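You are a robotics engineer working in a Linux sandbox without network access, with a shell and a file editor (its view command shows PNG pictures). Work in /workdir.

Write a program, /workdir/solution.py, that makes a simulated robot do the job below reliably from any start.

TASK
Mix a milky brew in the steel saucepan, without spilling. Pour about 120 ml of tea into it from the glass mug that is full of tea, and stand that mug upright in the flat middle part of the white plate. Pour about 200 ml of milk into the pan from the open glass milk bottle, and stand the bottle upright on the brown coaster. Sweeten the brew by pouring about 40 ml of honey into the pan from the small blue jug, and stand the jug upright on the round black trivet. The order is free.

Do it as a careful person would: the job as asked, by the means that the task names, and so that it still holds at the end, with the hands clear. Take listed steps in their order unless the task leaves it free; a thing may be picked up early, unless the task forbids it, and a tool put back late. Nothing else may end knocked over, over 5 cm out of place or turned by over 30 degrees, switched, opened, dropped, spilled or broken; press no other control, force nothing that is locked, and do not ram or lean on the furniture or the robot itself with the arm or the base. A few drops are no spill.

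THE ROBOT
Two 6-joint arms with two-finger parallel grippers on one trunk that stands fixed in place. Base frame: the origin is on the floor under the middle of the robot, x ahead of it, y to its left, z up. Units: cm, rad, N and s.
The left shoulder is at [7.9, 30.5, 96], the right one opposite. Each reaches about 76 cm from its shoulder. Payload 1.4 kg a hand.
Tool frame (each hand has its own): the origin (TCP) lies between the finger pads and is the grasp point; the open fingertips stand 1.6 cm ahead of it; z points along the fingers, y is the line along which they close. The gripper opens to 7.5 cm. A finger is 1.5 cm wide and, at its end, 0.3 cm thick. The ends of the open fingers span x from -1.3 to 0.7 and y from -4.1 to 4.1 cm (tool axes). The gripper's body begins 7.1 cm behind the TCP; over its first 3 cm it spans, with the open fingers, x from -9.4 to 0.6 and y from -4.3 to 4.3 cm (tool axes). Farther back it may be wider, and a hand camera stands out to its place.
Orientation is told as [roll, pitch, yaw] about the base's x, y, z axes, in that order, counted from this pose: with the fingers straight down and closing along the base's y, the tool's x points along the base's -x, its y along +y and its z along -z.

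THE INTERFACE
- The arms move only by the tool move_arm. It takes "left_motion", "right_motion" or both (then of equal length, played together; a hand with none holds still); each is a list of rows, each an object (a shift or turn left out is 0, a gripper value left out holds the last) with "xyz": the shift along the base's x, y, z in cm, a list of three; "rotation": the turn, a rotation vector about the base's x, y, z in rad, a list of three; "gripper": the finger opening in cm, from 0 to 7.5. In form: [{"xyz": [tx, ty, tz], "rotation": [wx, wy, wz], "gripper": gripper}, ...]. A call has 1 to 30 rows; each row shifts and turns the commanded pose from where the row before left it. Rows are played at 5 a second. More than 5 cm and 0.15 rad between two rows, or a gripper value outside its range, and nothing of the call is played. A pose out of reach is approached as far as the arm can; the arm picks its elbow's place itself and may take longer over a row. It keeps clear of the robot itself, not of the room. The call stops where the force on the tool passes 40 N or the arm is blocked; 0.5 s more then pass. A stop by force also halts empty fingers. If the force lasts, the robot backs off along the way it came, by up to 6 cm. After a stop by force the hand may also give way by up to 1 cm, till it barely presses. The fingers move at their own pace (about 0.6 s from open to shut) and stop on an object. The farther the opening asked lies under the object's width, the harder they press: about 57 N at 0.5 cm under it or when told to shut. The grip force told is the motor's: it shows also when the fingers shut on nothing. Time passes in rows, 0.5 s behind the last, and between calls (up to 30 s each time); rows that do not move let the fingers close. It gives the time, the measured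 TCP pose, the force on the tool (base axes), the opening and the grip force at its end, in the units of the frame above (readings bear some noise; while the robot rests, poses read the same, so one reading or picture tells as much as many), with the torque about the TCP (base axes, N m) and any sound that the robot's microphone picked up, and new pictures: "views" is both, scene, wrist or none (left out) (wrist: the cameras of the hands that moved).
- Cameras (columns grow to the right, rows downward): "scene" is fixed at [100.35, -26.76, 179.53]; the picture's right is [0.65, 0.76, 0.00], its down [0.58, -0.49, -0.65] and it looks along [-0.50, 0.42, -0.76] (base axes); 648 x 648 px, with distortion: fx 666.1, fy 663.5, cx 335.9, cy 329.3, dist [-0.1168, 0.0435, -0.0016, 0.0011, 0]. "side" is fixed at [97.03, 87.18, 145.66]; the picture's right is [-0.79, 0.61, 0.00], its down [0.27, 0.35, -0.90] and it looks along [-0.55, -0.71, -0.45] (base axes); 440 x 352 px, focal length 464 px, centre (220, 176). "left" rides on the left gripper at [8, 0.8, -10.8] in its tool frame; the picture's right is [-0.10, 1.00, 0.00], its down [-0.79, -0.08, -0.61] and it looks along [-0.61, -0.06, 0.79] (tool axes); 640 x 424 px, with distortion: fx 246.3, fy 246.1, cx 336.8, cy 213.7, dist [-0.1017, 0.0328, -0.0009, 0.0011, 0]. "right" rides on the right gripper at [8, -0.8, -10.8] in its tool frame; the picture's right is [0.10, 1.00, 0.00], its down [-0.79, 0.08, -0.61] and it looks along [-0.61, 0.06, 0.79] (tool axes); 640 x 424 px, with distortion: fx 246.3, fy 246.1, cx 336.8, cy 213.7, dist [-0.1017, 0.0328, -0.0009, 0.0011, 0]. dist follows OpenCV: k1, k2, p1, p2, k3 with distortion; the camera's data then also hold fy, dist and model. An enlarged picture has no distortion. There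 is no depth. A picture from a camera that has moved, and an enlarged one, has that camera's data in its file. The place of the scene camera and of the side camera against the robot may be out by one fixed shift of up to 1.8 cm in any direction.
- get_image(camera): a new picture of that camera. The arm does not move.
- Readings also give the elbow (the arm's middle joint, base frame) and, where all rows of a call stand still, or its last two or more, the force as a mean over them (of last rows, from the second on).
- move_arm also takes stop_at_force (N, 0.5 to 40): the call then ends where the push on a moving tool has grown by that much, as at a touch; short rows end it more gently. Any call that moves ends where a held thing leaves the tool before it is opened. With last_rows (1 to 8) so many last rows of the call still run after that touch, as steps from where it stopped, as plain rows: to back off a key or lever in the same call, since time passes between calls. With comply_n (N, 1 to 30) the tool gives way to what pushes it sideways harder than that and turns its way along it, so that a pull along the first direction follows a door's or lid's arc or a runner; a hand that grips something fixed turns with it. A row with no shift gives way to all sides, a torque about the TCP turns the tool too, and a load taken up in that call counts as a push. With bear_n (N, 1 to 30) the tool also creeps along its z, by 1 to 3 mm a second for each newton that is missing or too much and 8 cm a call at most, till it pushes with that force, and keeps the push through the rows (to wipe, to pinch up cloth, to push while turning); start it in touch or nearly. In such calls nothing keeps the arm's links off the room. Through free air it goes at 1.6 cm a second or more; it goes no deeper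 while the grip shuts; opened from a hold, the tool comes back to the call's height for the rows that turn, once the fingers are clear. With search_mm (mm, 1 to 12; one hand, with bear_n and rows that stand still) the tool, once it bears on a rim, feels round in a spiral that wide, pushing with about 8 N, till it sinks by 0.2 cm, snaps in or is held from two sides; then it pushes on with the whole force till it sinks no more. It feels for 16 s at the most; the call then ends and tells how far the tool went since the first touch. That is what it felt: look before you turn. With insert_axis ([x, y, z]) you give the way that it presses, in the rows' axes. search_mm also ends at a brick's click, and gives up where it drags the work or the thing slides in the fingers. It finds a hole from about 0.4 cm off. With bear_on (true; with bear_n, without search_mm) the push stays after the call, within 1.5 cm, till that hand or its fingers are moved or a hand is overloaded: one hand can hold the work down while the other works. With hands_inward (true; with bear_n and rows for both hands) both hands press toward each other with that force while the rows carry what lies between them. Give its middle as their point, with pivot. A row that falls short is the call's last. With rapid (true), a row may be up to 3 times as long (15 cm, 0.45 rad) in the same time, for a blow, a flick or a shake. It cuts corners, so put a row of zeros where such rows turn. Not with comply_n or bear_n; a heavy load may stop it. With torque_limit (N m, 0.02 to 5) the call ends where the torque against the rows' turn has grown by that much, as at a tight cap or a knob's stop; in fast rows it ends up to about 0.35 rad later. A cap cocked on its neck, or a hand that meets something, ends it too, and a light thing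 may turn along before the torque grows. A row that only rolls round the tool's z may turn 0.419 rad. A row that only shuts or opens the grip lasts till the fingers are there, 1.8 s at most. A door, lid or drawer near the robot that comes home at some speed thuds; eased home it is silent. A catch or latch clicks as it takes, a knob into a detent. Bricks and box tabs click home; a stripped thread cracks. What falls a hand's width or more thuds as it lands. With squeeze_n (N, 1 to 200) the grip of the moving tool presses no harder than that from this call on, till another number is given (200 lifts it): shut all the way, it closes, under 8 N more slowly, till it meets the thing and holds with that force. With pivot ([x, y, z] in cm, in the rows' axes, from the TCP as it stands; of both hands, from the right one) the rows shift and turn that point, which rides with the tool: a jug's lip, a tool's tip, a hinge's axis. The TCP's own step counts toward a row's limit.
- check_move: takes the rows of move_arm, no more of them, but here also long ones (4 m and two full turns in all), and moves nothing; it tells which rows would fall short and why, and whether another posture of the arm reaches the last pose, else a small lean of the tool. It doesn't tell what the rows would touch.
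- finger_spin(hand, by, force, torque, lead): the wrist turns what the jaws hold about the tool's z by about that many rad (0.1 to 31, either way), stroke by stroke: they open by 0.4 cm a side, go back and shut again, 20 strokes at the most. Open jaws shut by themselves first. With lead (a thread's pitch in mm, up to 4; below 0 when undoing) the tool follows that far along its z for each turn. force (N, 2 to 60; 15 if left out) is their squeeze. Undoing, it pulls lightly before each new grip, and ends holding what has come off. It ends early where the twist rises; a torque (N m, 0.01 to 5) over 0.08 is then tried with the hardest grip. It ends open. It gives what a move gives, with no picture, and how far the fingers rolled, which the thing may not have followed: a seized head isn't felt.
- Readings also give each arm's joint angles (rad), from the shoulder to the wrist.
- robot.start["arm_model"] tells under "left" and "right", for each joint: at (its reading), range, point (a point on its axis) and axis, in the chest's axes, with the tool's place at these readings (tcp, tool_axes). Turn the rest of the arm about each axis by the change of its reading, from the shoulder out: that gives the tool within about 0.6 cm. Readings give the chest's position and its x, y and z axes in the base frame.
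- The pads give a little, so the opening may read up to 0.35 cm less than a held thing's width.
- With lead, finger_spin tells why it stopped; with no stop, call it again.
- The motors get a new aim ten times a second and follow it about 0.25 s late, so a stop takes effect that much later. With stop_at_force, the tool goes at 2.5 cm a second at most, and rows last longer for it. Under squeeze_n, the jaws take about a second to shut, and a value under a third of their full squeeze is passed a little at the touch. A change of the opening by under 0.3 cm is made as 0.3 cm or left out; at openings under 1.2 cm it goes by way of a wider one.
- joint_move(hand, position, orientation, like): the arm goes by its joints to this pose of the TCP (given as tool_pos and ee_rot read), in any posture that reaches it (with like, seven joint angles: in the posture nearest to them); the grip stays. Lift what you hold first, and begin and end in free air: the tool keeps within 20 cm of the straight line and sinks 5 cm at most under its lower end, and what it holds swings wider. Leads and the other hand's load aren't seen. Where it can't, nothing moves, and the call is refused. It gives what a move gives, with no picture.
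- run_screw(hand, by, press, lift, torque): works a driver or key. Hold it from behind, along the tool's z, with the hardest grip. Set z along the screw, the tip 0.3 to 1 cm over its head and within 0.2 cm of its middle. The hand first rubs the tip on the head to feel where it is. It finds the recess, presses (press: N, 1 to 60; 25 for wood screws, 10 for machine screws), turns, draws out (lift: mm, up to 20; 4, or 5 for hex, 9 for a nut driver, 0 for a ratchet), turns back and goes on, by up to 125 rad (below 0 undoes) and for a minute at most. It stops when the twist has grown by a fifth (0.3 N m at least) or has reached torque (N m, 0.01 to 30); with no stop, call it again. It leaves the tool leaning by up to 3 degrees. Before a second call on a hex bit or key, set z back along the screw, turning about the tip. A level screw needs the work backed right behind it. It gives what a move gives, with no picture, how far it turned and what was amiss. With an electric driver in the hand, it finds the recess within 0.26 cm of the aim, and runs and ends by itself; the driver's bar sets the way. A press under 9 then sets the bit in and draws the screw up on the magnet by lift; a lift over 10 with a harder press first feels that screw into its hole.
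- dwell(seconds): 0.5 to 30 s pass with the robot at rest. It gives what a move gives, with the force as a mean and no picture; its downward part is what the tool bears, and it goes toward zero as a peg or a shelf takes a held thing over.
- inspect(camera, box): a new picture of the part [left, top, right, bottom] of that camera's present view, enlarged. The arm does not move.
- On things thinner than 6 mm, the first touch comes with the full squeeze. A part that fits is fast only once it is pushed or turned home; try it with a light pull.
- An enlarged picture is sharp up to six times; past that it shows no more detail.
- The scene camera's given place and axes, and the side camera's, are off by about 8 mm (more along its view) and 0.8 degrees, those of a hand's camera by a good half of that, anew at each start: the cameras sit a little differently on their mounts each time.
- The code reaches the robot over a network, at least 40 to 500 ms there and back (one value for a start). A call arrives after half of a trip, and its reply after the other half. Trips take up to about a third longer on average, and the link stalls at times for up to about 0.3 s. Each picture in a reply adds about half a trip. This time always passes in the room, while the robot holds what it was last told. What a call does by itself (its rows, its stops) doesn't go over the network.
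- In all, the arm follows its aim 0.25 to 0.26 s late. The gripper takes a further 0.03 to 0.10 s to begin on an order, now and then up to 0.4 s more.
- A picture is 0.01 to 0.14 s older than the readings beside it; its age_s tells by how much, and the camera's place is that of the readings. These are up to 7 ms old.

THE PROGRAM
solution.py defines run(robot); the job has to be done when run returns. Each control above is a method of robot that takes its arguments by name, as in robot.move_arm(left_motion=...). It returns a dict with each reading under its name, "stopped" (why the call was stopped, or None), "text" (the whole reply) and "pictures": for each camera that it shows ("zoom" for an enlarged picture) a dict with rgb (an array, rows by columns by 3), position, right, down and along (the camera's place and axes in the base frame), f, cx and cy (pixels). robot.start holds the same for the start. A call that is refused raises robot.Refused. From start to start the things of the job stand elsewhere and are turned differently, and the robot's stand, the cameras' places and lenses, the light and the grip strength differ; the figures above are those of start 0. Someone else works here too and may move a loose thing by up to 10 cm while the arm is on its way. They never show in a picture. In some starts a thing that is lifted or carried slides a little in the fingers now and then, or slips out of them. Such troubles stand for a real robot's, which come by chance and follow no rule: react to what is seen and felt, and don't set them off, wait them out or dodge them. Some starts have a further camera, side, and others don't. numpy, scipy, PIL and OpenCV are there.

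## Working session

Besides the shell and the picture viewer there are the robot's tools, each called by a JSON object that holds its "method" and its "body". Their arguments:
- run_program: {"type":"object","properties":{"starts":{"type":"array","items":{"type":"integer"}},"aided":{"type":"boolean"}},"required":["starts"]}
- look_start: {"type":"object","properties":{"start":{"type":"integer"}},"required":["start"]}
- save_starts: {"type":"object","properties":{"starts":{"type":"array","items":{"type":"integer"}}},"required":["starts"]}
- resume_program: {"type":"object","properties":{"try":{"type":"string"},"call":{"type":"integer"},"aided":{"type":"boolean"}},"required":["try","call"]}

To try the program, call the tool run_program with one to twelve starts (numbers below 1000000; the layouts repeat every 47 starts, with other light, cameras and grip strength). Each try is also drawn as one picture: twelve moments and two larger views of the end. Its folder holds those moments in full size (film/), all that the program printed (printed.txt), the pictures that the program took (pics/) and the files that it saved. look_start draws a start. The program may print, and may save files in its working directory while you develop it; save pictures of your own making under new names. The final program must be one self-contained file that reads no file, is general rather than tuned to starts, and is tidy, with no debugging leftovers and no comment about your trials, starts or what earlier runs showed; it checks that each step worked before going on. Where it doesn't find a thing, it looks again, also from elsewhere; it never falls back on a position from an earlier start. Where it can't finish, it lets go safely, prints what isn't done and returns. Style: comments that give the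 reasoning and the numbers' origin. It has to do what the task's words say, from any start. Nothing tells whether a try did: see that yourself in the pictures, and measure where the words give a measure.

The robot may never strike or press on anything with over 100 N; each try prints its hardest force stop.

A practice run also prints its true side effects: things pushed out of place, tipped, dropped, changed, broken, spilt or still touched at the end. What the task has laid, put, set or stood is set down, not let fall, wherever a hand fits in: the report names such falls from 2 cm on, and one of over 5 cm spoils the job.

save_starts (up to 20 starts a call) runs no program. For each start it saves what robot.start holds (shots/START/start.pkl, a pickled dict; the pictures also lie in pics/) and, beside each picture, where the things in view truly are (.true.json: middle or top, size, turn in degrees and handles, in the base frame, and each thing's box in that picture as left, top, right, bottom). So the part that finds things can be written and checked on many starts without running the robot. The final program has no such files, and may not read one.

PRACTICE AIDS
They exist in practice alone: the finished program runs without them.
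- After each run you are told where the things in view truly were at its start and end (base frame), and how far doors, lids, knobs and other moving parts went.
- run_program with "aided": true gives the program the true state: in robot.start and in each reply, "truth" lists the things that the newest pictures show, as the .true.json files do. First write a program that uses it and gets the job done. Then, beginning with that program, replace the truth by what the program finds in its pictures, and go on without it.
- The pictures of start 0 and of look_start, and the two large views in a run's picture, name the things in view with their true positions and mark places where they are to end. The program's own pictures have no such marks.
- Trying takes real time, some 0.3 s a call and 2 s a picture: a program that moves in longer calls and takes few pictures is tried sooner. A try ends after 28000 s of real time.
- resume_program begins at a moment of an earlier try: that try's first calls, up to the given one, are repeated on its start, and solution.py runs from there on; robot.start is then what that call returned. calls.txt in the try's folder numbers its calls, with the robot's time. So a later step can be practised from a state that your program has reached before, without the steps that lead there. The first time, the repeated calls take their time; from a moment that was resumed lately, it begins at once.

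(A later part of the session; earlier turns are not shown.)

```bash
cd /workdir; cat src/e_plan.py
```

```text
# ---------------------------------------------------------------- planning

AMPLE = 3.0   # clearances are followed up to this, cm
ENOUGH = 2.2  # more than this makes a plan no better: the map is good to 0.7 cm, the hand to 0.5
AZIMUTHS = np.arange(-170, 181, 10) * DEG


def things_gap(things, points, radii):
    """Least distance of each set of balls (..., n, 3) from the things."""
    gaps, radii = np.full(points.shape[:-1], AMPLE), np.broadcast_to(radii, points.shape[:-1])
    for name, pose in things.items():
        shape, own = SHAPES[name], placed(SHAPES[name].balls, pose)
        margin = AMPLE + radii.max(initial=0) + 1.5
        near = points[..., 2] < own[:, 2].max() + margin
        for axis in (0, 1):
            near &= (points[..., axis] > own[:, axis].min() - margin) & (points[..., axis] < own[:, axis].max() + margin)
        local = (points[near] - pose.p) @ pose.R
        gaps[near] = np.minimum(gaps[near], np.minimum(shape.body_gap(local), shape.handle_gap(local)) - radii[near])
    return gaps.min(-1)


def without(things, *names):
    return {name: pose for name, pose in things.items() if name not in names}


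class Mover:
    """One hand, with or without a vessel in it; `hold` is the vessel's pose in the tool frame."""

    def __init__(self, hand, vessel=None, hold=None, opening=OPEN):
        self.hand, self.vessel, self.hold = hand, vessel, hold
        self.balls = hand_balls(hand, opening)
        self.load = None if vessel is None else SHAPES[vessel].balls

    def gaps(self, tools, arm, things, resting_on=None):
        """At each pose of the ways (the last axis of the stack `tools`), the least gap to the worktop
        and the things. If a way ends with the load standing, `resting_on` lists what it may touch
        besides the worktop, and it may come ever nearer to its neighbours."""
        points = tools.carry(self.balls[:, :3])
        gaps = [things_gap(things, arm, ARM_BALL), things_gap(things, points, self.balls[:, 3]),
                1.5 * (points[..., 2] - self.balls[:, 3] - COUNTER).min(-1)]
        if self.vessel:
            points = (tools @ self.hold).carry(self.load[:, :3])
            gap = things_gap(without(things, *resting_on or ()), points, self.load[:, 3])
            if resting_on is None:
                gaps += [gap, points[..., 2].min(-1) - COUNTER]
            else:
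                gaps.append(gap + np.linspace(0, 1.5, gap.shape[-1]))
        return np.minimum.reduce(gaps)

    def clearance(self, tools, things, resting_on=None):
        """For each way, its least gap or room to the arm's limits."""
        tools = tools.full()
        room, arm = posture(self.hand, tools)
        room = np.array(np.minimum(room.min(-1), AMPLE))
        live = room > 0
        room[live] = np.minimum(room[live], self.gaps(tools.at(live), arm[live], things, resting_on).min(-1))
        return room - (room <= 0)  # so that no lesser cost makes a touch look like the better choice

    def overload(self, tools):
        """The cost of postures in which the load bends the hand down far. From about 15 degrees
        on, friction included, the robot takes itself for blocked and lets the hand sink."""
        give = sag(self.hand, tools, self.hold.carry(SHAPES[self.vessel].centre[None])[0])
        bent = JOBS[self.vessel].weight() * np.hypot(give[..., 1:4].sum(-1), give[..., 4])
        return 0.5 * np.maximum(bent / DEG - 11.5, 0)

    def tool_for(self, vessel_pose):
        return vessel_pose @ self.hold.inverse()

    def detours(self, start, end):
        """Ways from `start` to `end` as lists of stops, the plainest first: direct, or lifted and drawn
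        in. A steep hand can't rise far, so it may also take on the flatter pitch for the lifted part."""
        yield [start, end]
        flatter = max(start, end, key=lambda pose: pose.R[2, 2])
        options = itertools.product((4, 8, 11, 14, 19, 25), (0, 3, 6, 10, 15), range(1 + (abs(start.R[2, 2] - end.R[2, 2]) > 0.1)))
        for rise, draw, flatten in sorted(options, key=lambda option: np.dot(option, [1, 1.5, 8])):
            stops = [start]
            for pose in (start, end):
                outward = (pose.p - shoulder(self.hand)) * [1, 1, 0]
                swing = azimuth_of(outward) - azimuth_of(flatter.p - shoulder(self.hand))
                place = pose.p - unit(outward) * np.clip(np.linalg.norm(outward) - 27, 0, draw)
                place[2] = max(place[2], min(start.p[2], end.p[2]) + rise)
                stops.append(Pose(place, turn(UP, swing) @ flatter.R if flatten else pose.R))
            yield stops + [end]

    def route(self, start, end, things):
        """The legs of the first detour that keeps well clear, else of the one that lacks least,
        and whether it is safe: no nearer to anything than its ends are, or than 1 cm."""
        best, least = None, np.inf
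        for stops in self.detours(start, end):
            legs = [sweep(self.hand, a, b, 8 + int(np.linalg.norm(b.p - a.p) / 2)) for a, b in zip(stops, stops[1:])]
            path = chain(*legs)
            room, arm = posture(self.hand, path)
            run = np.r_[0, np.cumsum(np.linalg.norm(np.diff(path.p, axis=0), axis=1))]
            lack = 2 * shortfall(room, run, 0.5)
            if lack < least:
                gaps = self.gaps(path, arm, things)
                safe = shortfall(gaps, 0 * run, 1.0) < 0.4 and shortfall(room, 0 * run, 0.0) < 1.0
                lack = max(lack, shortfall(gaps, run, 2.5)) + 3 * (not safe)
                if lack < least:
                    best, least = ([leg for leg in legs if not np.allclose(leg.R[0], leg.R[-1]) or np.ptp(leg.p, axis=0).any()], safe), lack
                    self.dev = round(float(lack), 1), round(float(gaps.min()), 1), round(float(room.min()), 1)  # DEV
            if least < 0.3:
                break
        return best


def shortfall(room, run, wanted):
    """By how much the room along a way is less than wanted. Near the ends, which may be tight, it
    only has to grow by a quarter of the way `run` from them."""
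    return (np.minimum(np.minimum(room[0] + run / 4, room[-1] + (run[-1] - run) / 4), wanted) - room).max()


def slides(tools, offsets, count=4):
    """Straight ways that end at `tools` and begin `offsets` (back, up) from them. With a third
    number, the fingers begin raised by so many degrees, and are as they should be 2/3 along."""
    tools, (back, up, raised) = tools.full(), (*offsets, 0)[:3]
    shares, azimuth = np.linspace(1, 0, count), azimuth_of(tools.R[..., None, :, 2])
    return Pose(tools.p[..., None, :] + (up * UP - back * heading(azimuth)) * shares[:, None],
                turn(heading(azimuth - np.pi / 2), raised * DEG * np.maximum(1.5 * shares - 0.5, 0)) @ tools.R[..., None, :, :])


def strain(hand, tools):
    """How far the fingers point away from the arm's own direction (rad); ties go to the least."""
    return np.abs(wrap(azimuth_of(tools.R[..., 2]) - azimuth_of(tools.p - shoulder(hand))))


class Grasp(NamedTuple):
    hand: str
    vessel: str
    grip: Grip
    hold: Pose  # the vessel's pose in the tool frame

    def mover(self):
        return Mover(self.hand, self.vessel, self.hold, self.grip.width)

    def eye(self):
        """The hand's camera in the vessel's frame."""
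        return self.hold.inverse().carry(np.array([[8, 0.8 * SIDE[self.hand], -10.8]]))[0]

    def snugness(self):
        """Clearance between the vessel's handle and the hand, on the way in and when shut."""
        tool, gaps = self.hold.inverse(), []
        for mover, way in [(Mover(self.hand), slides(tool, self.grip.ways[0], 8)), (self.mover(), tool)]:
            gaps.append((SHAPES[self.vessel].handle_gap(way.carry(mover.balls[:, :3])) - mover.balls[:, 3]).min())
        return min(gaps)


def all_grasps(vessel):
    grasps = []
    for hand, grip in itertools.product(SIDE, JOBS[vessel].grips):
        for pitch, handle in itertools.product(grip.pitches, grip.handles):
            tool = Pose(np.array([-grip.short, 0, grip.height]), tool_axes(0, pitch * DEG))
            grasps.append(Grasp(hand, vessel, grip, tool.inverse() @ upright(np.zeros(3), handle * DEG)))
    return [grasp for grasp in grasps if grasp.snugness() > 0.3]


LIFTS = ((0.0, 4.0), (4.0, 3.5), (0.0, 4.0, 12), (2.0, 3.5, 12))  # (back, up, raised) to where a vessel is lifted, and from where it is set down


class Stand(NamedTuple):
    """Taking a vessel from a place, or putting it there."""
    worth: float  # mainly the least clearance, cm
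    pose: Pose
    lift: tuple
    way: tuple


def rate_stands(grasp, poses, things, resting_on=()):
    """The worth of the grasp at each of the vessel's poses, with the best lift and way there."""
    mover, rest = grasp.mover(), without(things, grasp.vessel)
    tools = mover.tool_for(poses)
    lifts = np.minimum([mover.clearance(slides(tools, lift), rest, resting_on) for lift in LIFTS], ENOUGH)
    above = tools.shifted(grasp.grip.drop * UP)
    ways = np.minimum([Mover(grasp.hand).clearance(slides(above, way), rest) for way in grasp.grip.ways], ENOUGH)
    worth = np.minimum(lifts.max(0), ways.max(0)) - 0.2 * strain(grasp.hand, tools) - mover.overload(tools)
    return worth, lifts.argmax(0), ways.argmax(0)


def best_stand(grasp, poses, things, resting_on=(), cost=0.0):
    poses = chain(poses)
    worth, lift, way = rate_stands(grasp, poses, things, resting_on)
    i = (worth - cost).argmax()
    return Stand(float((worth - cost)[i]), poses.at(i), LIFTS[lift[i]], grasp.grip.ways[way[i]])


def all_ways_round(places):
    """A vessel at each of the places, turned every way."""
    return chain(upright(places[:, None], AZIMUTHS))


def plan_on_mat(grasp, things):
    """The best way to stand the vessel on its mat."""
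    job = JOBS[grasp.vessel]
    middle = things[job.mat].p + job.seat * UP
    offsets = np.vstack([np.zeros((1, 3))] + [circle(0, job.leeway * k, 8) for k in (0.6, 1) if job.leeway])
    poses = all_ways_round(middle + offsets)
    return best_stand(grasp, poses, things, [job.mat], 0.04 * np.linalg.norm(poses.p - middle, axis=1) ** 2)


class Pour(NamedTuple):
    """Tilting a vessel over the pan."""
    worth: float
    lip: np.ndarray    # the point of its rim that the liquid leaves by, in its own frame
    toward: float      # azimuth of the stream
    tilts: np.ndarray
    places: np.ndarray  # of the lip at those tilts

    def vessel_at(self, tilt):
        toward, index = np.asarray(self.toward), np.interp(tilt, self.tilts, np.arange(len(self.tilts)))
        R = turn(np.cross(UP, heading(toward)), tilt) @ turn(UP, toward - azimuth_of(self.lip))
        shares = np.maximum(1 - np.abs(np.asarray(index)[..., None] - np.arange(len(self.tilts))), 0)
        return Pose(shares @ self.places - R @ self.lip, R)


LANDING = 5.2  # the stream stays this near the pan's middle; the pan's inside radius is 8.7 cm


def lip_heights(grasp, lip, tilts):
    """The lowest heights of the lip at which the vessel and the camera's housing stay 2.2 cm above the
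    pan's rim. Upright they stay higher, as friction leaves the hand up to 1.5 cm low on the way back."""
    pan, toward = SHAPES["pan"], unit(lip * [1, 1, 0])
    balls = np.vstack([SHAPES[grasp.vessel].balls, placed(hand_balls(grasp.hand, OPEN)[-1:], grasp.hold.inverse())])
    points = (balls[:, :3] - lip) @ np.swapaxes(turn(np.cross(UP, toward), tilts), -1, -2)
    over_pan = np.hypot(points[..., 0], points[..., 1]) < pan.width + 7
    margin = np.interp(tilts, [0, JOBS[grasp.vessel].dry * DEG], [3.6, 2.2])
    return pan.height + margin + np.where(over_pan, balls[:, 3] - points[..., 2], 0.5).max(-1).clip(0.5)


def stream_gap(grasp, lip, tilts):
    """How far the middle of the falling stream stays from the hand."""
    pour = Pour(0, lip, 0.0, tilts, np.zeros((len(tilts), 3)))
    mover = grasp.mover()
    balls = placed(mover.balls, mover.tool_for(pour.vessel_at(tilts)))
    stream = grid([0], [0], -np.arange(10))
    return (np.linalg.norm(balls[..., None, :3] - stream, axis=-1) - balls[..., 3:]).min()


def plan_pour(grasp, things):
    """The best way to tilt the vessel over the pan. A weak flow clings to the wall and drips from
    the foot, so the lip goes past the pan's middle, as far as the stream's arc allows."""
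    shape, job, mover = SHAPES[grasp.vessel], JOBS[grasp.vessel], grasp.mover()
    pan, rest, toward = things["pan"].p, without(things, grasp.vessel), AZIMUTHS[:, None]
    inward = unit((shoulder(grasp.hand) - pan) * [1, 1, 0])
    # A steep hand can't hold the jug upright over the pan: it comes there tilted a little already.
    starts = [(0, 0)] + (list(itertools.product((15, 30, 45), (0, 8))) if shape.spout else [])  # tilt, and how far drawn in
    best = Pour(-np.inf, *[None] * 4)
    for side, (first, drawn) in itertools.product(grasp.grip.pours, starts):
        lip = shape.lip(np.pi if shape.spout else azimuth_of(grasp.hold.R[2]) + side * DEG)
        tilts = np.r_[np.linspace(first, job.dry, 4)[:-1], np.linspace(job.dry, job.steepest, 6)] * DEG
        # The farther a grip's own lip is from its first choice, the more the weight twists the grip.
        cost = 0.008 * abs(abs(side) - abs(grasp.grip.pours[0])) + 0.005 * first + 0.01 * drawn
        cost += 0.6 * max(2.5 - stream_gap(grasp, lip, tilts[-3:]), 0)
        for nearer, higher in itertools.product((0, 2, 3.5), (0, 1.2, 2.5, 6)):
            if ENOUGH - cost - 0.12 * nearer - 0.1 * higher < best.worth:
                continue
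            ahead = nearer * heading(toward) @ inward
            past = min(np.sqrt(LANDING ** 2 - nearer ** 2) - job.throw, 2.5) - np.maximum(ahead, 0)
            places = pan + (lip_heights(grasp, lip, tilts) + higher)[:, None] * UP + past[..., None] * heading(toward)
            places = places + (nearer + drawn * np.interp(tilts, tilts[[0, 3]], [1, 0]))[:, None] * inward
            tools = mover.tool_for(Pour(0, lip, toward, tilts, places).vessel_at(tilts))
            worth = np.minimum(mover.clearance(tools, rest), ENOUGH) - 0.2 * strain(grasp.hand, tools).mean(-1)
            worth -= cost + 0.12 * nearer + 0.1 * higher + mover.overload(tools).max(-1)
            i = worth.argmax()
            if worth[i] > best.worth:
                best = Pour(float(worth[i]), lip, AZIMUTHS[i], tilts, places[i])
    return best


class Errand(NamedTuple):
    """What to do with one grasp: pour or not, and where to put the vessel (None: on its mat)."""
    worth: float
    grasp: Grasp
    pours: bool
    rest_at: Pose = None
    regrasps: int = 0  # how many further errands the vessel will need

    def tightest(self):
        return self.worth + REGRASP * self.regrasps


REGRASP = 0.5  # what another grasp costs, in cm of clearance


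def plan_errand(vessel, things, to_pour, spots, bonus=lambda grasp: 0.0):
    """The first errand of the best chain of up to three that gets the vessel poured and on its mat.
    Between them it may rest at `spots`. A chain is worth as much as its tightest step."""
    grasps, mat = all_grasps(vessel), [JOBS[vessel].mat]
    takes = np.array([best_stand(grasp, things[vessel], things, mat).worth + bonus(grasp) for grasp in grasps])
    if SHAPES[vessel].handle is None:  # then all grasps of one hand and pitch are alike once it is lifted
        count = len(JOBS[vessel].grips[0].handles)
        keep = takes.reshape(-1, count).argmax(1) + np.arange(0, len(takes), count)
        grasps, takes = [grasps[i] for i in keep], takes[keep]
    ends = np.array([plan_on_mat(grasp, things).worth for grasp in grasps])
    pours = np.array([plan_pour(grasp, things).worth if to_pour else np.inf for grasp in grasps])
    direct = np.minimum.reduce([takes, pours, ends]) + 0.02 * takes
    best = Errand(direct.max(), grasps[direct.argmax()], to_pour)
    if best.worth > ENOUGH - 2 * REGRASP:
        return best

    rests = all_ways_round(spots)
    stands = np.array([rate_stands(grasp, rests, things)[0] for grasp in grasps])
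    stands -= 0.005 * np.linalg.norm(rests.p - things[vessel].p, axis=1)

    def onward(limits):
        """For each rest, the worth of going on from there by a grasp that is worth `limits` after."""
        return np.minimum(stands, limits[:, None]).max(0)

    finish = onward(ends)
    again = np.minimum(stands, finish).max(1)  # for each grasp: to another rest, and from there to the mat
    chains = [(to_pour, 1, finish), (to_pour, 2, onward(again))]
    if to_pour:
        chains += [(False, 1, onward(np.minimum(pours, ends))), (False, 2, onward(np.minimum(pours, again)))]
    for pouring, regrasps, later in chains:
        firsts = (np.minimum(takes, pours) if pouring else takes)[:, None]
        worth = np.minimum(np.minimum(firsts, stands), later) + 0.02 * (firsts + stands + later) / 3 - REGRASP * regrasps
        i, j = np.unravel_index(worth.argmax(), worth.shape)
        if worth[i, j] > best.worth:
            best = Errand(worth[i, j], grasps[i], pouring, rests.at(j), regrasps)
    return best
```

```bash
cd /workdir; cat src/f_robot.py
```

```text
# ---------------------------------------------------------------- driving the arms

EMPTY = 4.8   # fingers that have shut farther than this have lost their grip on any of the vessels
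LEVER = 17.0  # a turn of the hand counts as the way of a point this far from its axis, cm


def gap_between(a, b):
    """The shift and the turn (a rotation vector) that lead from pose `a` to pose `b`."""
    return b.p - a.p, turn_vector(b.R @ np.swapaxes(a.R, -1, -2))


class Arm:
    """One arm. Its joints are soft: a full bottle pulls the hand down by 6 cm. So each joint is
    commanded beyond its aim, by what the load will bend it and by a trim for its friction.
    `reading` and `command` are in the robot's terms; `pose` and `aim` are mended by what the
    hand's camera has shown of the reading's error."""

    def __init__(self, robot, hand):
        self.robot, self.hand = robot, hand
        self.offset, self.skew = np.zeros(3), np.eye(3)  # that error: base frame, tool frame
        self.read(robot.start)
        self.aim = self.command = self.pose
        self.vessel = self.hold = self.lost = None  # `lost`: a vessel that slipped out, and its last pose
        self.weight, self.centre = 0.0, np.zeros(3)  # the load that the command allows for (N, tool frame)
        self.trim = np.zeros((2, 3))  # a shift and a turn

    def read(self, reply):
        axes = Rotation.from_euler("xyz", reply[f"{self.hand}_ee_rot"]).as_matrix() @ np.diag([-1.0, 1.0, -1.0])
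        self.reading = Pose(np.array(reply[f"{self.hand}_tool_pos"], float), axes)
        self.opening = reply[f"{self.hand}_grip_width"]
        self.time = reply["time_s"]  # DEV

    @property
    def pose(self):
        return Pose(self.reading.p + self.offset, self.reading.R @ self.skew)

    def mend(self, twist, shift):
        """Takes note that the hand is truly turned by `twist` and shifted by `shift` from its pose."""
        own = turn(turn_vector(twist) @ self.pose.R)
        self.offset, self.skew = self.offset + shift, self.skew @ own
        self.aim = Pose(self.aim.p + shift, self.aim.R @ own)

    def mover(self):
        return Mover(self.hand, self.vessel, self.hold, self.opening)

    def load(self):
        """The held vessel's pose."""
        return self.pose @ self.hold

    def angles(self, tool):
        return joint_angles(self.hand, Pose(tool.p - self.offset, tool.R @ self.skew.T))

    def commands_for(self, path, weights):
        path = Pose(path.p + self.trim[0], turn(self.trim[1]) @ path.R)
        angles = self.angles(path) - np.asarray(weights)[..., None] * sag(self.hand, path, self.centre)
        angles[..., 2] = np.maximum(angles[..., 2], FOREARM_BEND + 0.1)  # the elbow never quite straight
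        return tool_pose(self.hand, np.clip(angles, LIMITS[0] + 0.005, LIMITS[1] - 0.005))

    def start_afresh(self):
        """Takes the command to be what holds the hand where it is."""
        self.trim = np.zeros((2, 3))
        self.command = self.commands_for(self.pose, self.weight)

    def play(self, rows):
        try:
            reply = self.robot.move_arm(**{f"{self.hand}_motion": rows})
        except self.robot.Refused as refusal:
            raise Trouble(f"the {self.hand} arm refused a move: {refusal}") from None
        self.read(reply)
        stopped = reply["stopped"] or ""
        if self.vessel and (self.opening < EMPTY or "left the tool" in stopped):
            self.lost, self.vessel, self.weight = (self.vessel, self.load()), None, 0.0
        if stopped or "out of reach" in reply["text"]:  # either way the robot has cut the command short
            self.start_afresh()
        if stopped or self.lost:
            self.aim = self.pose
            raise Trouble(f"the {self.lost[0]} slipped out of the {self.hand} hand" if self.lost else stopped)

    def step_through(self, commands):
        """Plays one row for each of the commands. The robot rounds rows, so that is done here
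        already, and each row makes up for the rounding of the last."""
        rows = []
        for command in zip(*chain(commands)):
            shift, twist = gap_between(self.command, Pose(*command))
            shift *= min(1, 4.9 / (np.linalg.norm(shift) + 1e-9))
            twist *= min(1, 0.148 / (np.linalg.norm(twist) + 1e-9))
            shift, twist = shift.round(2), twist.round(4)
            rows.append({"xyz": shift.tolist(), "rotation": twist.tolist()})
            self.command = Pose(self.command.p + shift, turn(twist) @ self.command.R)
        self.play(rows)

    def drive(self, commands, pace):
        """Takes the command along a path at up to `pace` cm a row, easing in and out of each call."""
        path = chain(self.command, commands)
        shifts, turns = gap_between(path.at(slice(-1)), path.at(slice(1, None)))
        steps = np.maximum(np.linalg.norm(shifts, axis=1), LEVER * np.linalg.norm(turns, axis=1)) + 1e-6
        run = np.r_[0, np.cumsum(steps)]
        axes_at = Slerp(run, Rotation.from_matrix(path.R))
        stops = np.linspace(0, run[-1], int(run[-1] / (26 * pace)) + 2)
        for begin, end in zip(stops, stops[1:]):
            count = int((end - begin) / pace) + 4
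            speeds = np.minimum(np.minimum(np.arange(count), np.arange(count)[::-1]) + 0.5, 3)
            at = np.minimum(begin + (end - begin) * np.cumsum(speeds) / speeds.sum(), run[-1])
            self.step_through(Pose(np.stack([np.interp(at, run, column) for column in path.p.T], -1),
                                   axes_at(at).as_matrix()))

    def go(self, path, pace=2.4, keep_trim=False):
        """Moves the hand along a path of poses. The trim only holds for the last direction."""
        path = chain(path)
        self.aim, self.trim = path.at(-1), self.trim * keep_trim
        self.drive(self.commands_for(path, self.weight), pace)

    def settle(self, within=0.2, tries=4):
        """Trims the command until the hand reads its aim. Friction takes up to 3.5 cm and 4.5 degrees."""
        for _ in range(tries):
            missing = np.array(gap_between(self.pose, self.aim))
            if (np.linalg.norm(missing, axis=1) * [1, LEVER / 1.5]).max() < within:
                return
            trim = self.trim + 0.9 * missing
            self.trim = trim / np.maximum(np.linalg.norm(trim, axis=1) / [4.5, 6 * DEG], 1)[:, None]
            self.go(self.aim, 1.0, keep_trim=True)
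        missing = np.linalg.norm(self.aim.p - self.pose.p)
        if missing > 2.0:
            self.go(self.pose, 1.0)
            raise Trouble(f"the {self.hand} hand stays {missing:.1f} cm short of its aim")

    def borne(self):
        """The weight that bends the joints as they read now, give or take 0.7 N of friction."""
        give = sag(self.hand, self.pose, self.centre)
        return float(give @ (self.angles(self.pose) - joint_angles(self.hand, self.command)) / (give @ give))

    def grip(self, opening):
        self.play([{"gripper": float(opening)}, {}, {}, {}])

    def wait(self, seconds):
        self.read(self.robot.dwell(seconds=seconds))


# ---------------------------------------------------------------- looking

SURE = 0.7  # from this verdict of judge on, a thing counts as found; bare worktop gets under 0.4


def thing_screens(name, pose):
    """Balls that hide what the thing hides."""
    balls = SHAPES[name].balls
    return placed(balls + [0, 0, 0, 1.0] * (balls[:, 3:] == 0), pose)


class Eyes:
    """Takes pictures, with the cameras' errors mended and what hides things marked, and keeps
    the map `things`: the pose of each thing that stands on the worktop."""

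    def __init__(self, robot, arms):
        self.robot, self.arms, self.things = robot, arms, {}
        self.settled = set()  # vessels that have been seen on their mats
        self.first = dict(robot.start["pictures"])
        self.fixed = ["scene"]  # the fixed cameras that agree with the map
        self.mends = {name: upright(np.zeros(3)) for name in self.first}  # a hand's is in its tool frame
        self.whites = {name: worktop_tone(View(picture)) for name, picture in self.first.items() if name not in arms}
        self.first_readings = {hand: arm.reading for hand, arm in arms.items()}

    def _view(self, camera, picture, about, reading=None):
        mend = self.mends[camera]
        if camera in self.arms:
            mend = self.arms[camera].pose @ mend @ (reading or self.arms[camera].reading).inverse()
        view = View(picture, mend)
        view.white = self.whites.get(camera, view.white)
        return self.screened(view, about)

    def screened(self, view, about):
        """The view with all that may hide the thing `about` marked."""
        screens = [arm_screens(hand, arm.pose, arm.opening) for hand, arm in self.arms.items()]
        solid = dict(self.things, **{arm.vessel: arm.load() for arm in self.arms.values() if arm.vessel})
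        screens += [thing_screens(name, pose) for name, pose in solid.items() if name != about and not SHAPES[name].flat]
        screens, view = np.vstack(screens), copy.copy(view)
        # A camera can't be hidden by its own housing and stalk.
        view.screens = screens[np.linalg.norm(screens[:, :3] - view.eye, axis=1) > screens[:, 3] + 2.5]
        return view

    def expected(self, camera, about=None):
        """The camera as it stands now, without taking a picture: to tell what it would see."""
        return self._view(camera, self.first[camera], about, self.first_readings.get(camera))

    def shows(self, camera, name):
        return shown(self.expected(camera, name), SHAPES[name], self.things[name])

    def wide(self, camera, about=None):
        return self._view(camera, self.robot.get_image(camera=camera)["pictures"][camera], about)

    def close(self, camera, name, pose, margin, turned=False):
        """An enlarged picture of the thing at that pose, however it is `turned`, with `margin` cm round it."""
        points = (pose @ upright(np.zeros(3), AZIMUTHS * turned)).carry(SHAPES[name].balls[:, :3]).reshape(-1, 3)
        points = (points + margin * np.vstack([np.eye(3), -np.eye(3)])[:, None]).reshape(-1, 3)
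        reply = self.robot.inspect(camera=camera, box=self.expected(camera).box_round(points))
        return self._view(camera, reply["pictures"]["zoom"], name)

    def height_at(self, name, place):
        """The height at which the thing stands there: a vessel may stand on its mat."""
        job = JOBS.get(name)
        if job and job.mat in self.things and np.hypot(*(place - self.things[job.mat].p)[:2]) < SHAPES[job.mat].width:
            return COUNTER + job.seat
        return COUNTER

    def verify(self, camera, name, guess, across):
        """The thing's pose by an enlarged picture, and how sure that is."""
        view, shape = self.close(camera, name, guess, across + 1, True), SHAPES[name]
        pose, sure = locate(view, shape, guess, across, 0.015, turned=not shape.glass)
        pose = faced(view, shape, pose) if shape.labels else pose
        keep("verify " + camera, view, name, pose, sure=sure)  # DEV
        return stood(view, shape, pose, self.height_at(name, pose.p)), sure

    def search(self, view, camera, name, around=None):
        """Looks for the thing all over the worktop within reach, or up to 12 cm `around` a pose.
        The likeliest places in the wide picture are checked in enlarged ones. Gives its pose or None."""
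        view, best = self.screened(view, name), (None, SURE)
        places = grid([40, 54, 68, 82], np.arange(-63, 78, 14), [COUNTER])
        if around is not None:
            places = grid([-6.5, 6.5], [-6.5, 6.5], [COUNTER]) + around.p * [1, 1, 0]
        tiles = [upright(place, 0.0 if around is None else azimuth_of(around.R[:, 0])) for place in places]
        others = without(self.things, name, *[job.mat for vessel, job in JOBS.items() if vessel == name],
                         *[vessel for vessel, job in JOBS.items() if job.mat == name])
        for guess in candidates(view, SHAPES[name], tiles, grid(span(7, 0.5), span(7, 0.5), [0]), 0.3, 4, others):
            if shown(view, SHAPES[name], guess) > 0.4:
                best = max(best, self.verify(camera, name, guess, 1.5), key=lambda pair: pair[1])
            if best[1] > SURE + 0.2:
                break
        return best[0]

    def search_missing(self, camera):
        """The things that stand out most come first, as each one found rules its place out."""
        held = [arm.vessel for arm in self.arms.values()]
        missing = [name for name in ("trivet", "plate", "pan", "jug", "bottle", "coaster", "mug")
                   if name not in self.things and name not in held]
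        view = self.wide(camera) if missing else None
        for name in missing:
            found = self.search(view, camera, name)
            if found is not None:
                self.things[name] = found

    def resected(self, view, tilt):
        """The turn and shift by which the view's camera is truly off, going by the things on the map."""
        seen = {}
        for name, pose in self.things.items():
            own = self.screened(view, name)
            if shown(own, SHAPES[name], pose) > 0.4:
                found, sure = locate(own, SHAPES[name], pose, 6, tilt)
                if sure > SURE:
                    seen[name] = found
        print("resect by", list(seen))  # DEV
        keep("resect", view, None, None, seen={n: tuple(p) for n, p in seen.items()}, things={n: tuple(p) for n, p in self.things.items()})  # DEV
        return resect(view, seen, self.things) if len(seen) >= 3 else None

    def calibrate_hand(self, arm):
        """Mends the camera's mount by the fingers and the hand's axes by the things. Gives the
        shift of the map against the arm's reading, or None if too few things are in view."""
        arm.mend(arm.reading.R @ arm.pose.R.T, -arm.offset)
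        self.mends[arm.hand] = upright(np.zeros(3))
        picture = self.robot.get_image(camera=arm.hand)["pictures"][arm.hand]
        self.whites[arm.hand] = worktop_tone(self._view(arm.hand, picture, None))
        self.mends[arm.hand] = mount_error(View(picture), arm.pose)
        view = self._view(arm.hand, picture, None)
        error = self.resected(view, 0.05)
        if error is None:
            return None
        twist, shift = error
        print("hand", arm.hand, turn_vector(twist) / DEG, shift, view.eye - arm.pose.p)  # DEV
        arm.mend(twist, shift + (np.eye(3) - twist) @ (view.eye - arm.pose.p))
        return shift

    def calibrate_side(self):
        if "side" in self.first and "side" not in self.fixed:
            view = self.wide("side")
            error = self.resected(view, 0.015)
            if error is not None:
                twist, shift = error
                self.mends["side"] = Pose(view.eye + shift - twist @ view.eye, twist)
                self.fixed.append("side")

    def shift_map(self, by):
        for name, pose in self.things.items():
            self.things[name] = pose.shifted(by)
        for camera in self.fixed:
            self.mends[camera] = self.mends[camera].shifted(by)
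        for arm in self.arms.values():
            arm.mend(np.eye(3), by)

    def face(self, name, cameras):
        """Settles how the thing is turned. Glass may mislead one view, so the views' scores are summed."""
        shape, pose = SHAPES[name], self.things[name]
        turns = all_round(shape)
        scores = np.zeros(len(turns))
        for camera in cameras:
            if self.shows(camera, name) > 0.4:
                view = self.close(camera, name, pose, 2.5, True)
                found, sure = locate(view, shape, pose, 1.5, 0.015)
                if sure > SURE - 0.15:
                    scores += turn_scores(view, shape, Pose(found.p, pose.R), turns)
        self.things[name] = pose @ upright(np.zeros(3), turns[scores.argmax()])

    def confirm(self, name):
        """Looks at where a vessel that was just put down truly stands."""
        for camera in self.fixed:
            if self.shows(camera, name) > 0.4:
                found, sure = self.verify(camera, name, self.things[name], 2.0)
                print("confirm", name, camera, found.p - self.things[name].p, wrap(azimuth_of(found.R[:, 0]) - azimuth_of(self.things[name].R[:, 0])) / DEG, round(sure, 2))  # DEV
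                if sure > SURE - 0.15:
                    self.things[name] = found
                    return

    def refresh(self):
        """Checks the map against the fixed cameras. Gives the things that aren't where they were;
        those that aren't found nearby are taken off the map."""
        views, changed = {}, []
        for name, pose in list(self.things.items()):
            shares = {camera: self.shows(camera, name) for camera in self.fixed}
            camera = next((camera for camera in shares if shares[camera] > 0.5), "scene")
            if shares[camera] < 0.35 or name in self.settled:
                continue
            views[camera] = views.get(camera) or self.wide(camera)
            view = self.screened(views[camera], name)
            found, sure = follow(view, SHAPES[name], pose, grid(span(1, 0.1), span(1, 0.1), [0]),
                                 [0.2, 0.2, 0.01, 0.005, 0.005, 0.03], details=not SHAPES[name].glass)
            if sure > SURE and np.linalg.norm(found.p - pose.p) < 0.7:
                continue
            print("doubt", name, camera, round(sure, 2), found.p - pose.p, round(self.shows(camera, name), 2))  # DEV
            found, sure = self.verify(camera, name, pose, 1.5)
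            if sure < SURE - 0.1:
                # A thing that is half hidden or faintly there stays, unless it shows somewhere else.
                found = self.search(view, camera, name, pose) or (pose if sure > 0.45 or shares[camera] < 0.6 else None)
            print("  found", found and (found.p - pose.p, round(wrap(azimuth_of(found.R[:, 0]) - azimuth_of(pose.R[:, 0])) / DEG)), round(sure, 2))  # DEV
            if found is None:
                del self.things[name]
            elif np.linalg.norm(found.p - pose.p) > 1.2 or (name == "pan" and found.R[:, 0] @ pose.R[:, 0] < np.cos(5 * DEG)):
                self.things[name] = found
            else:
                continue
            changed.append(name)
        return changed
```

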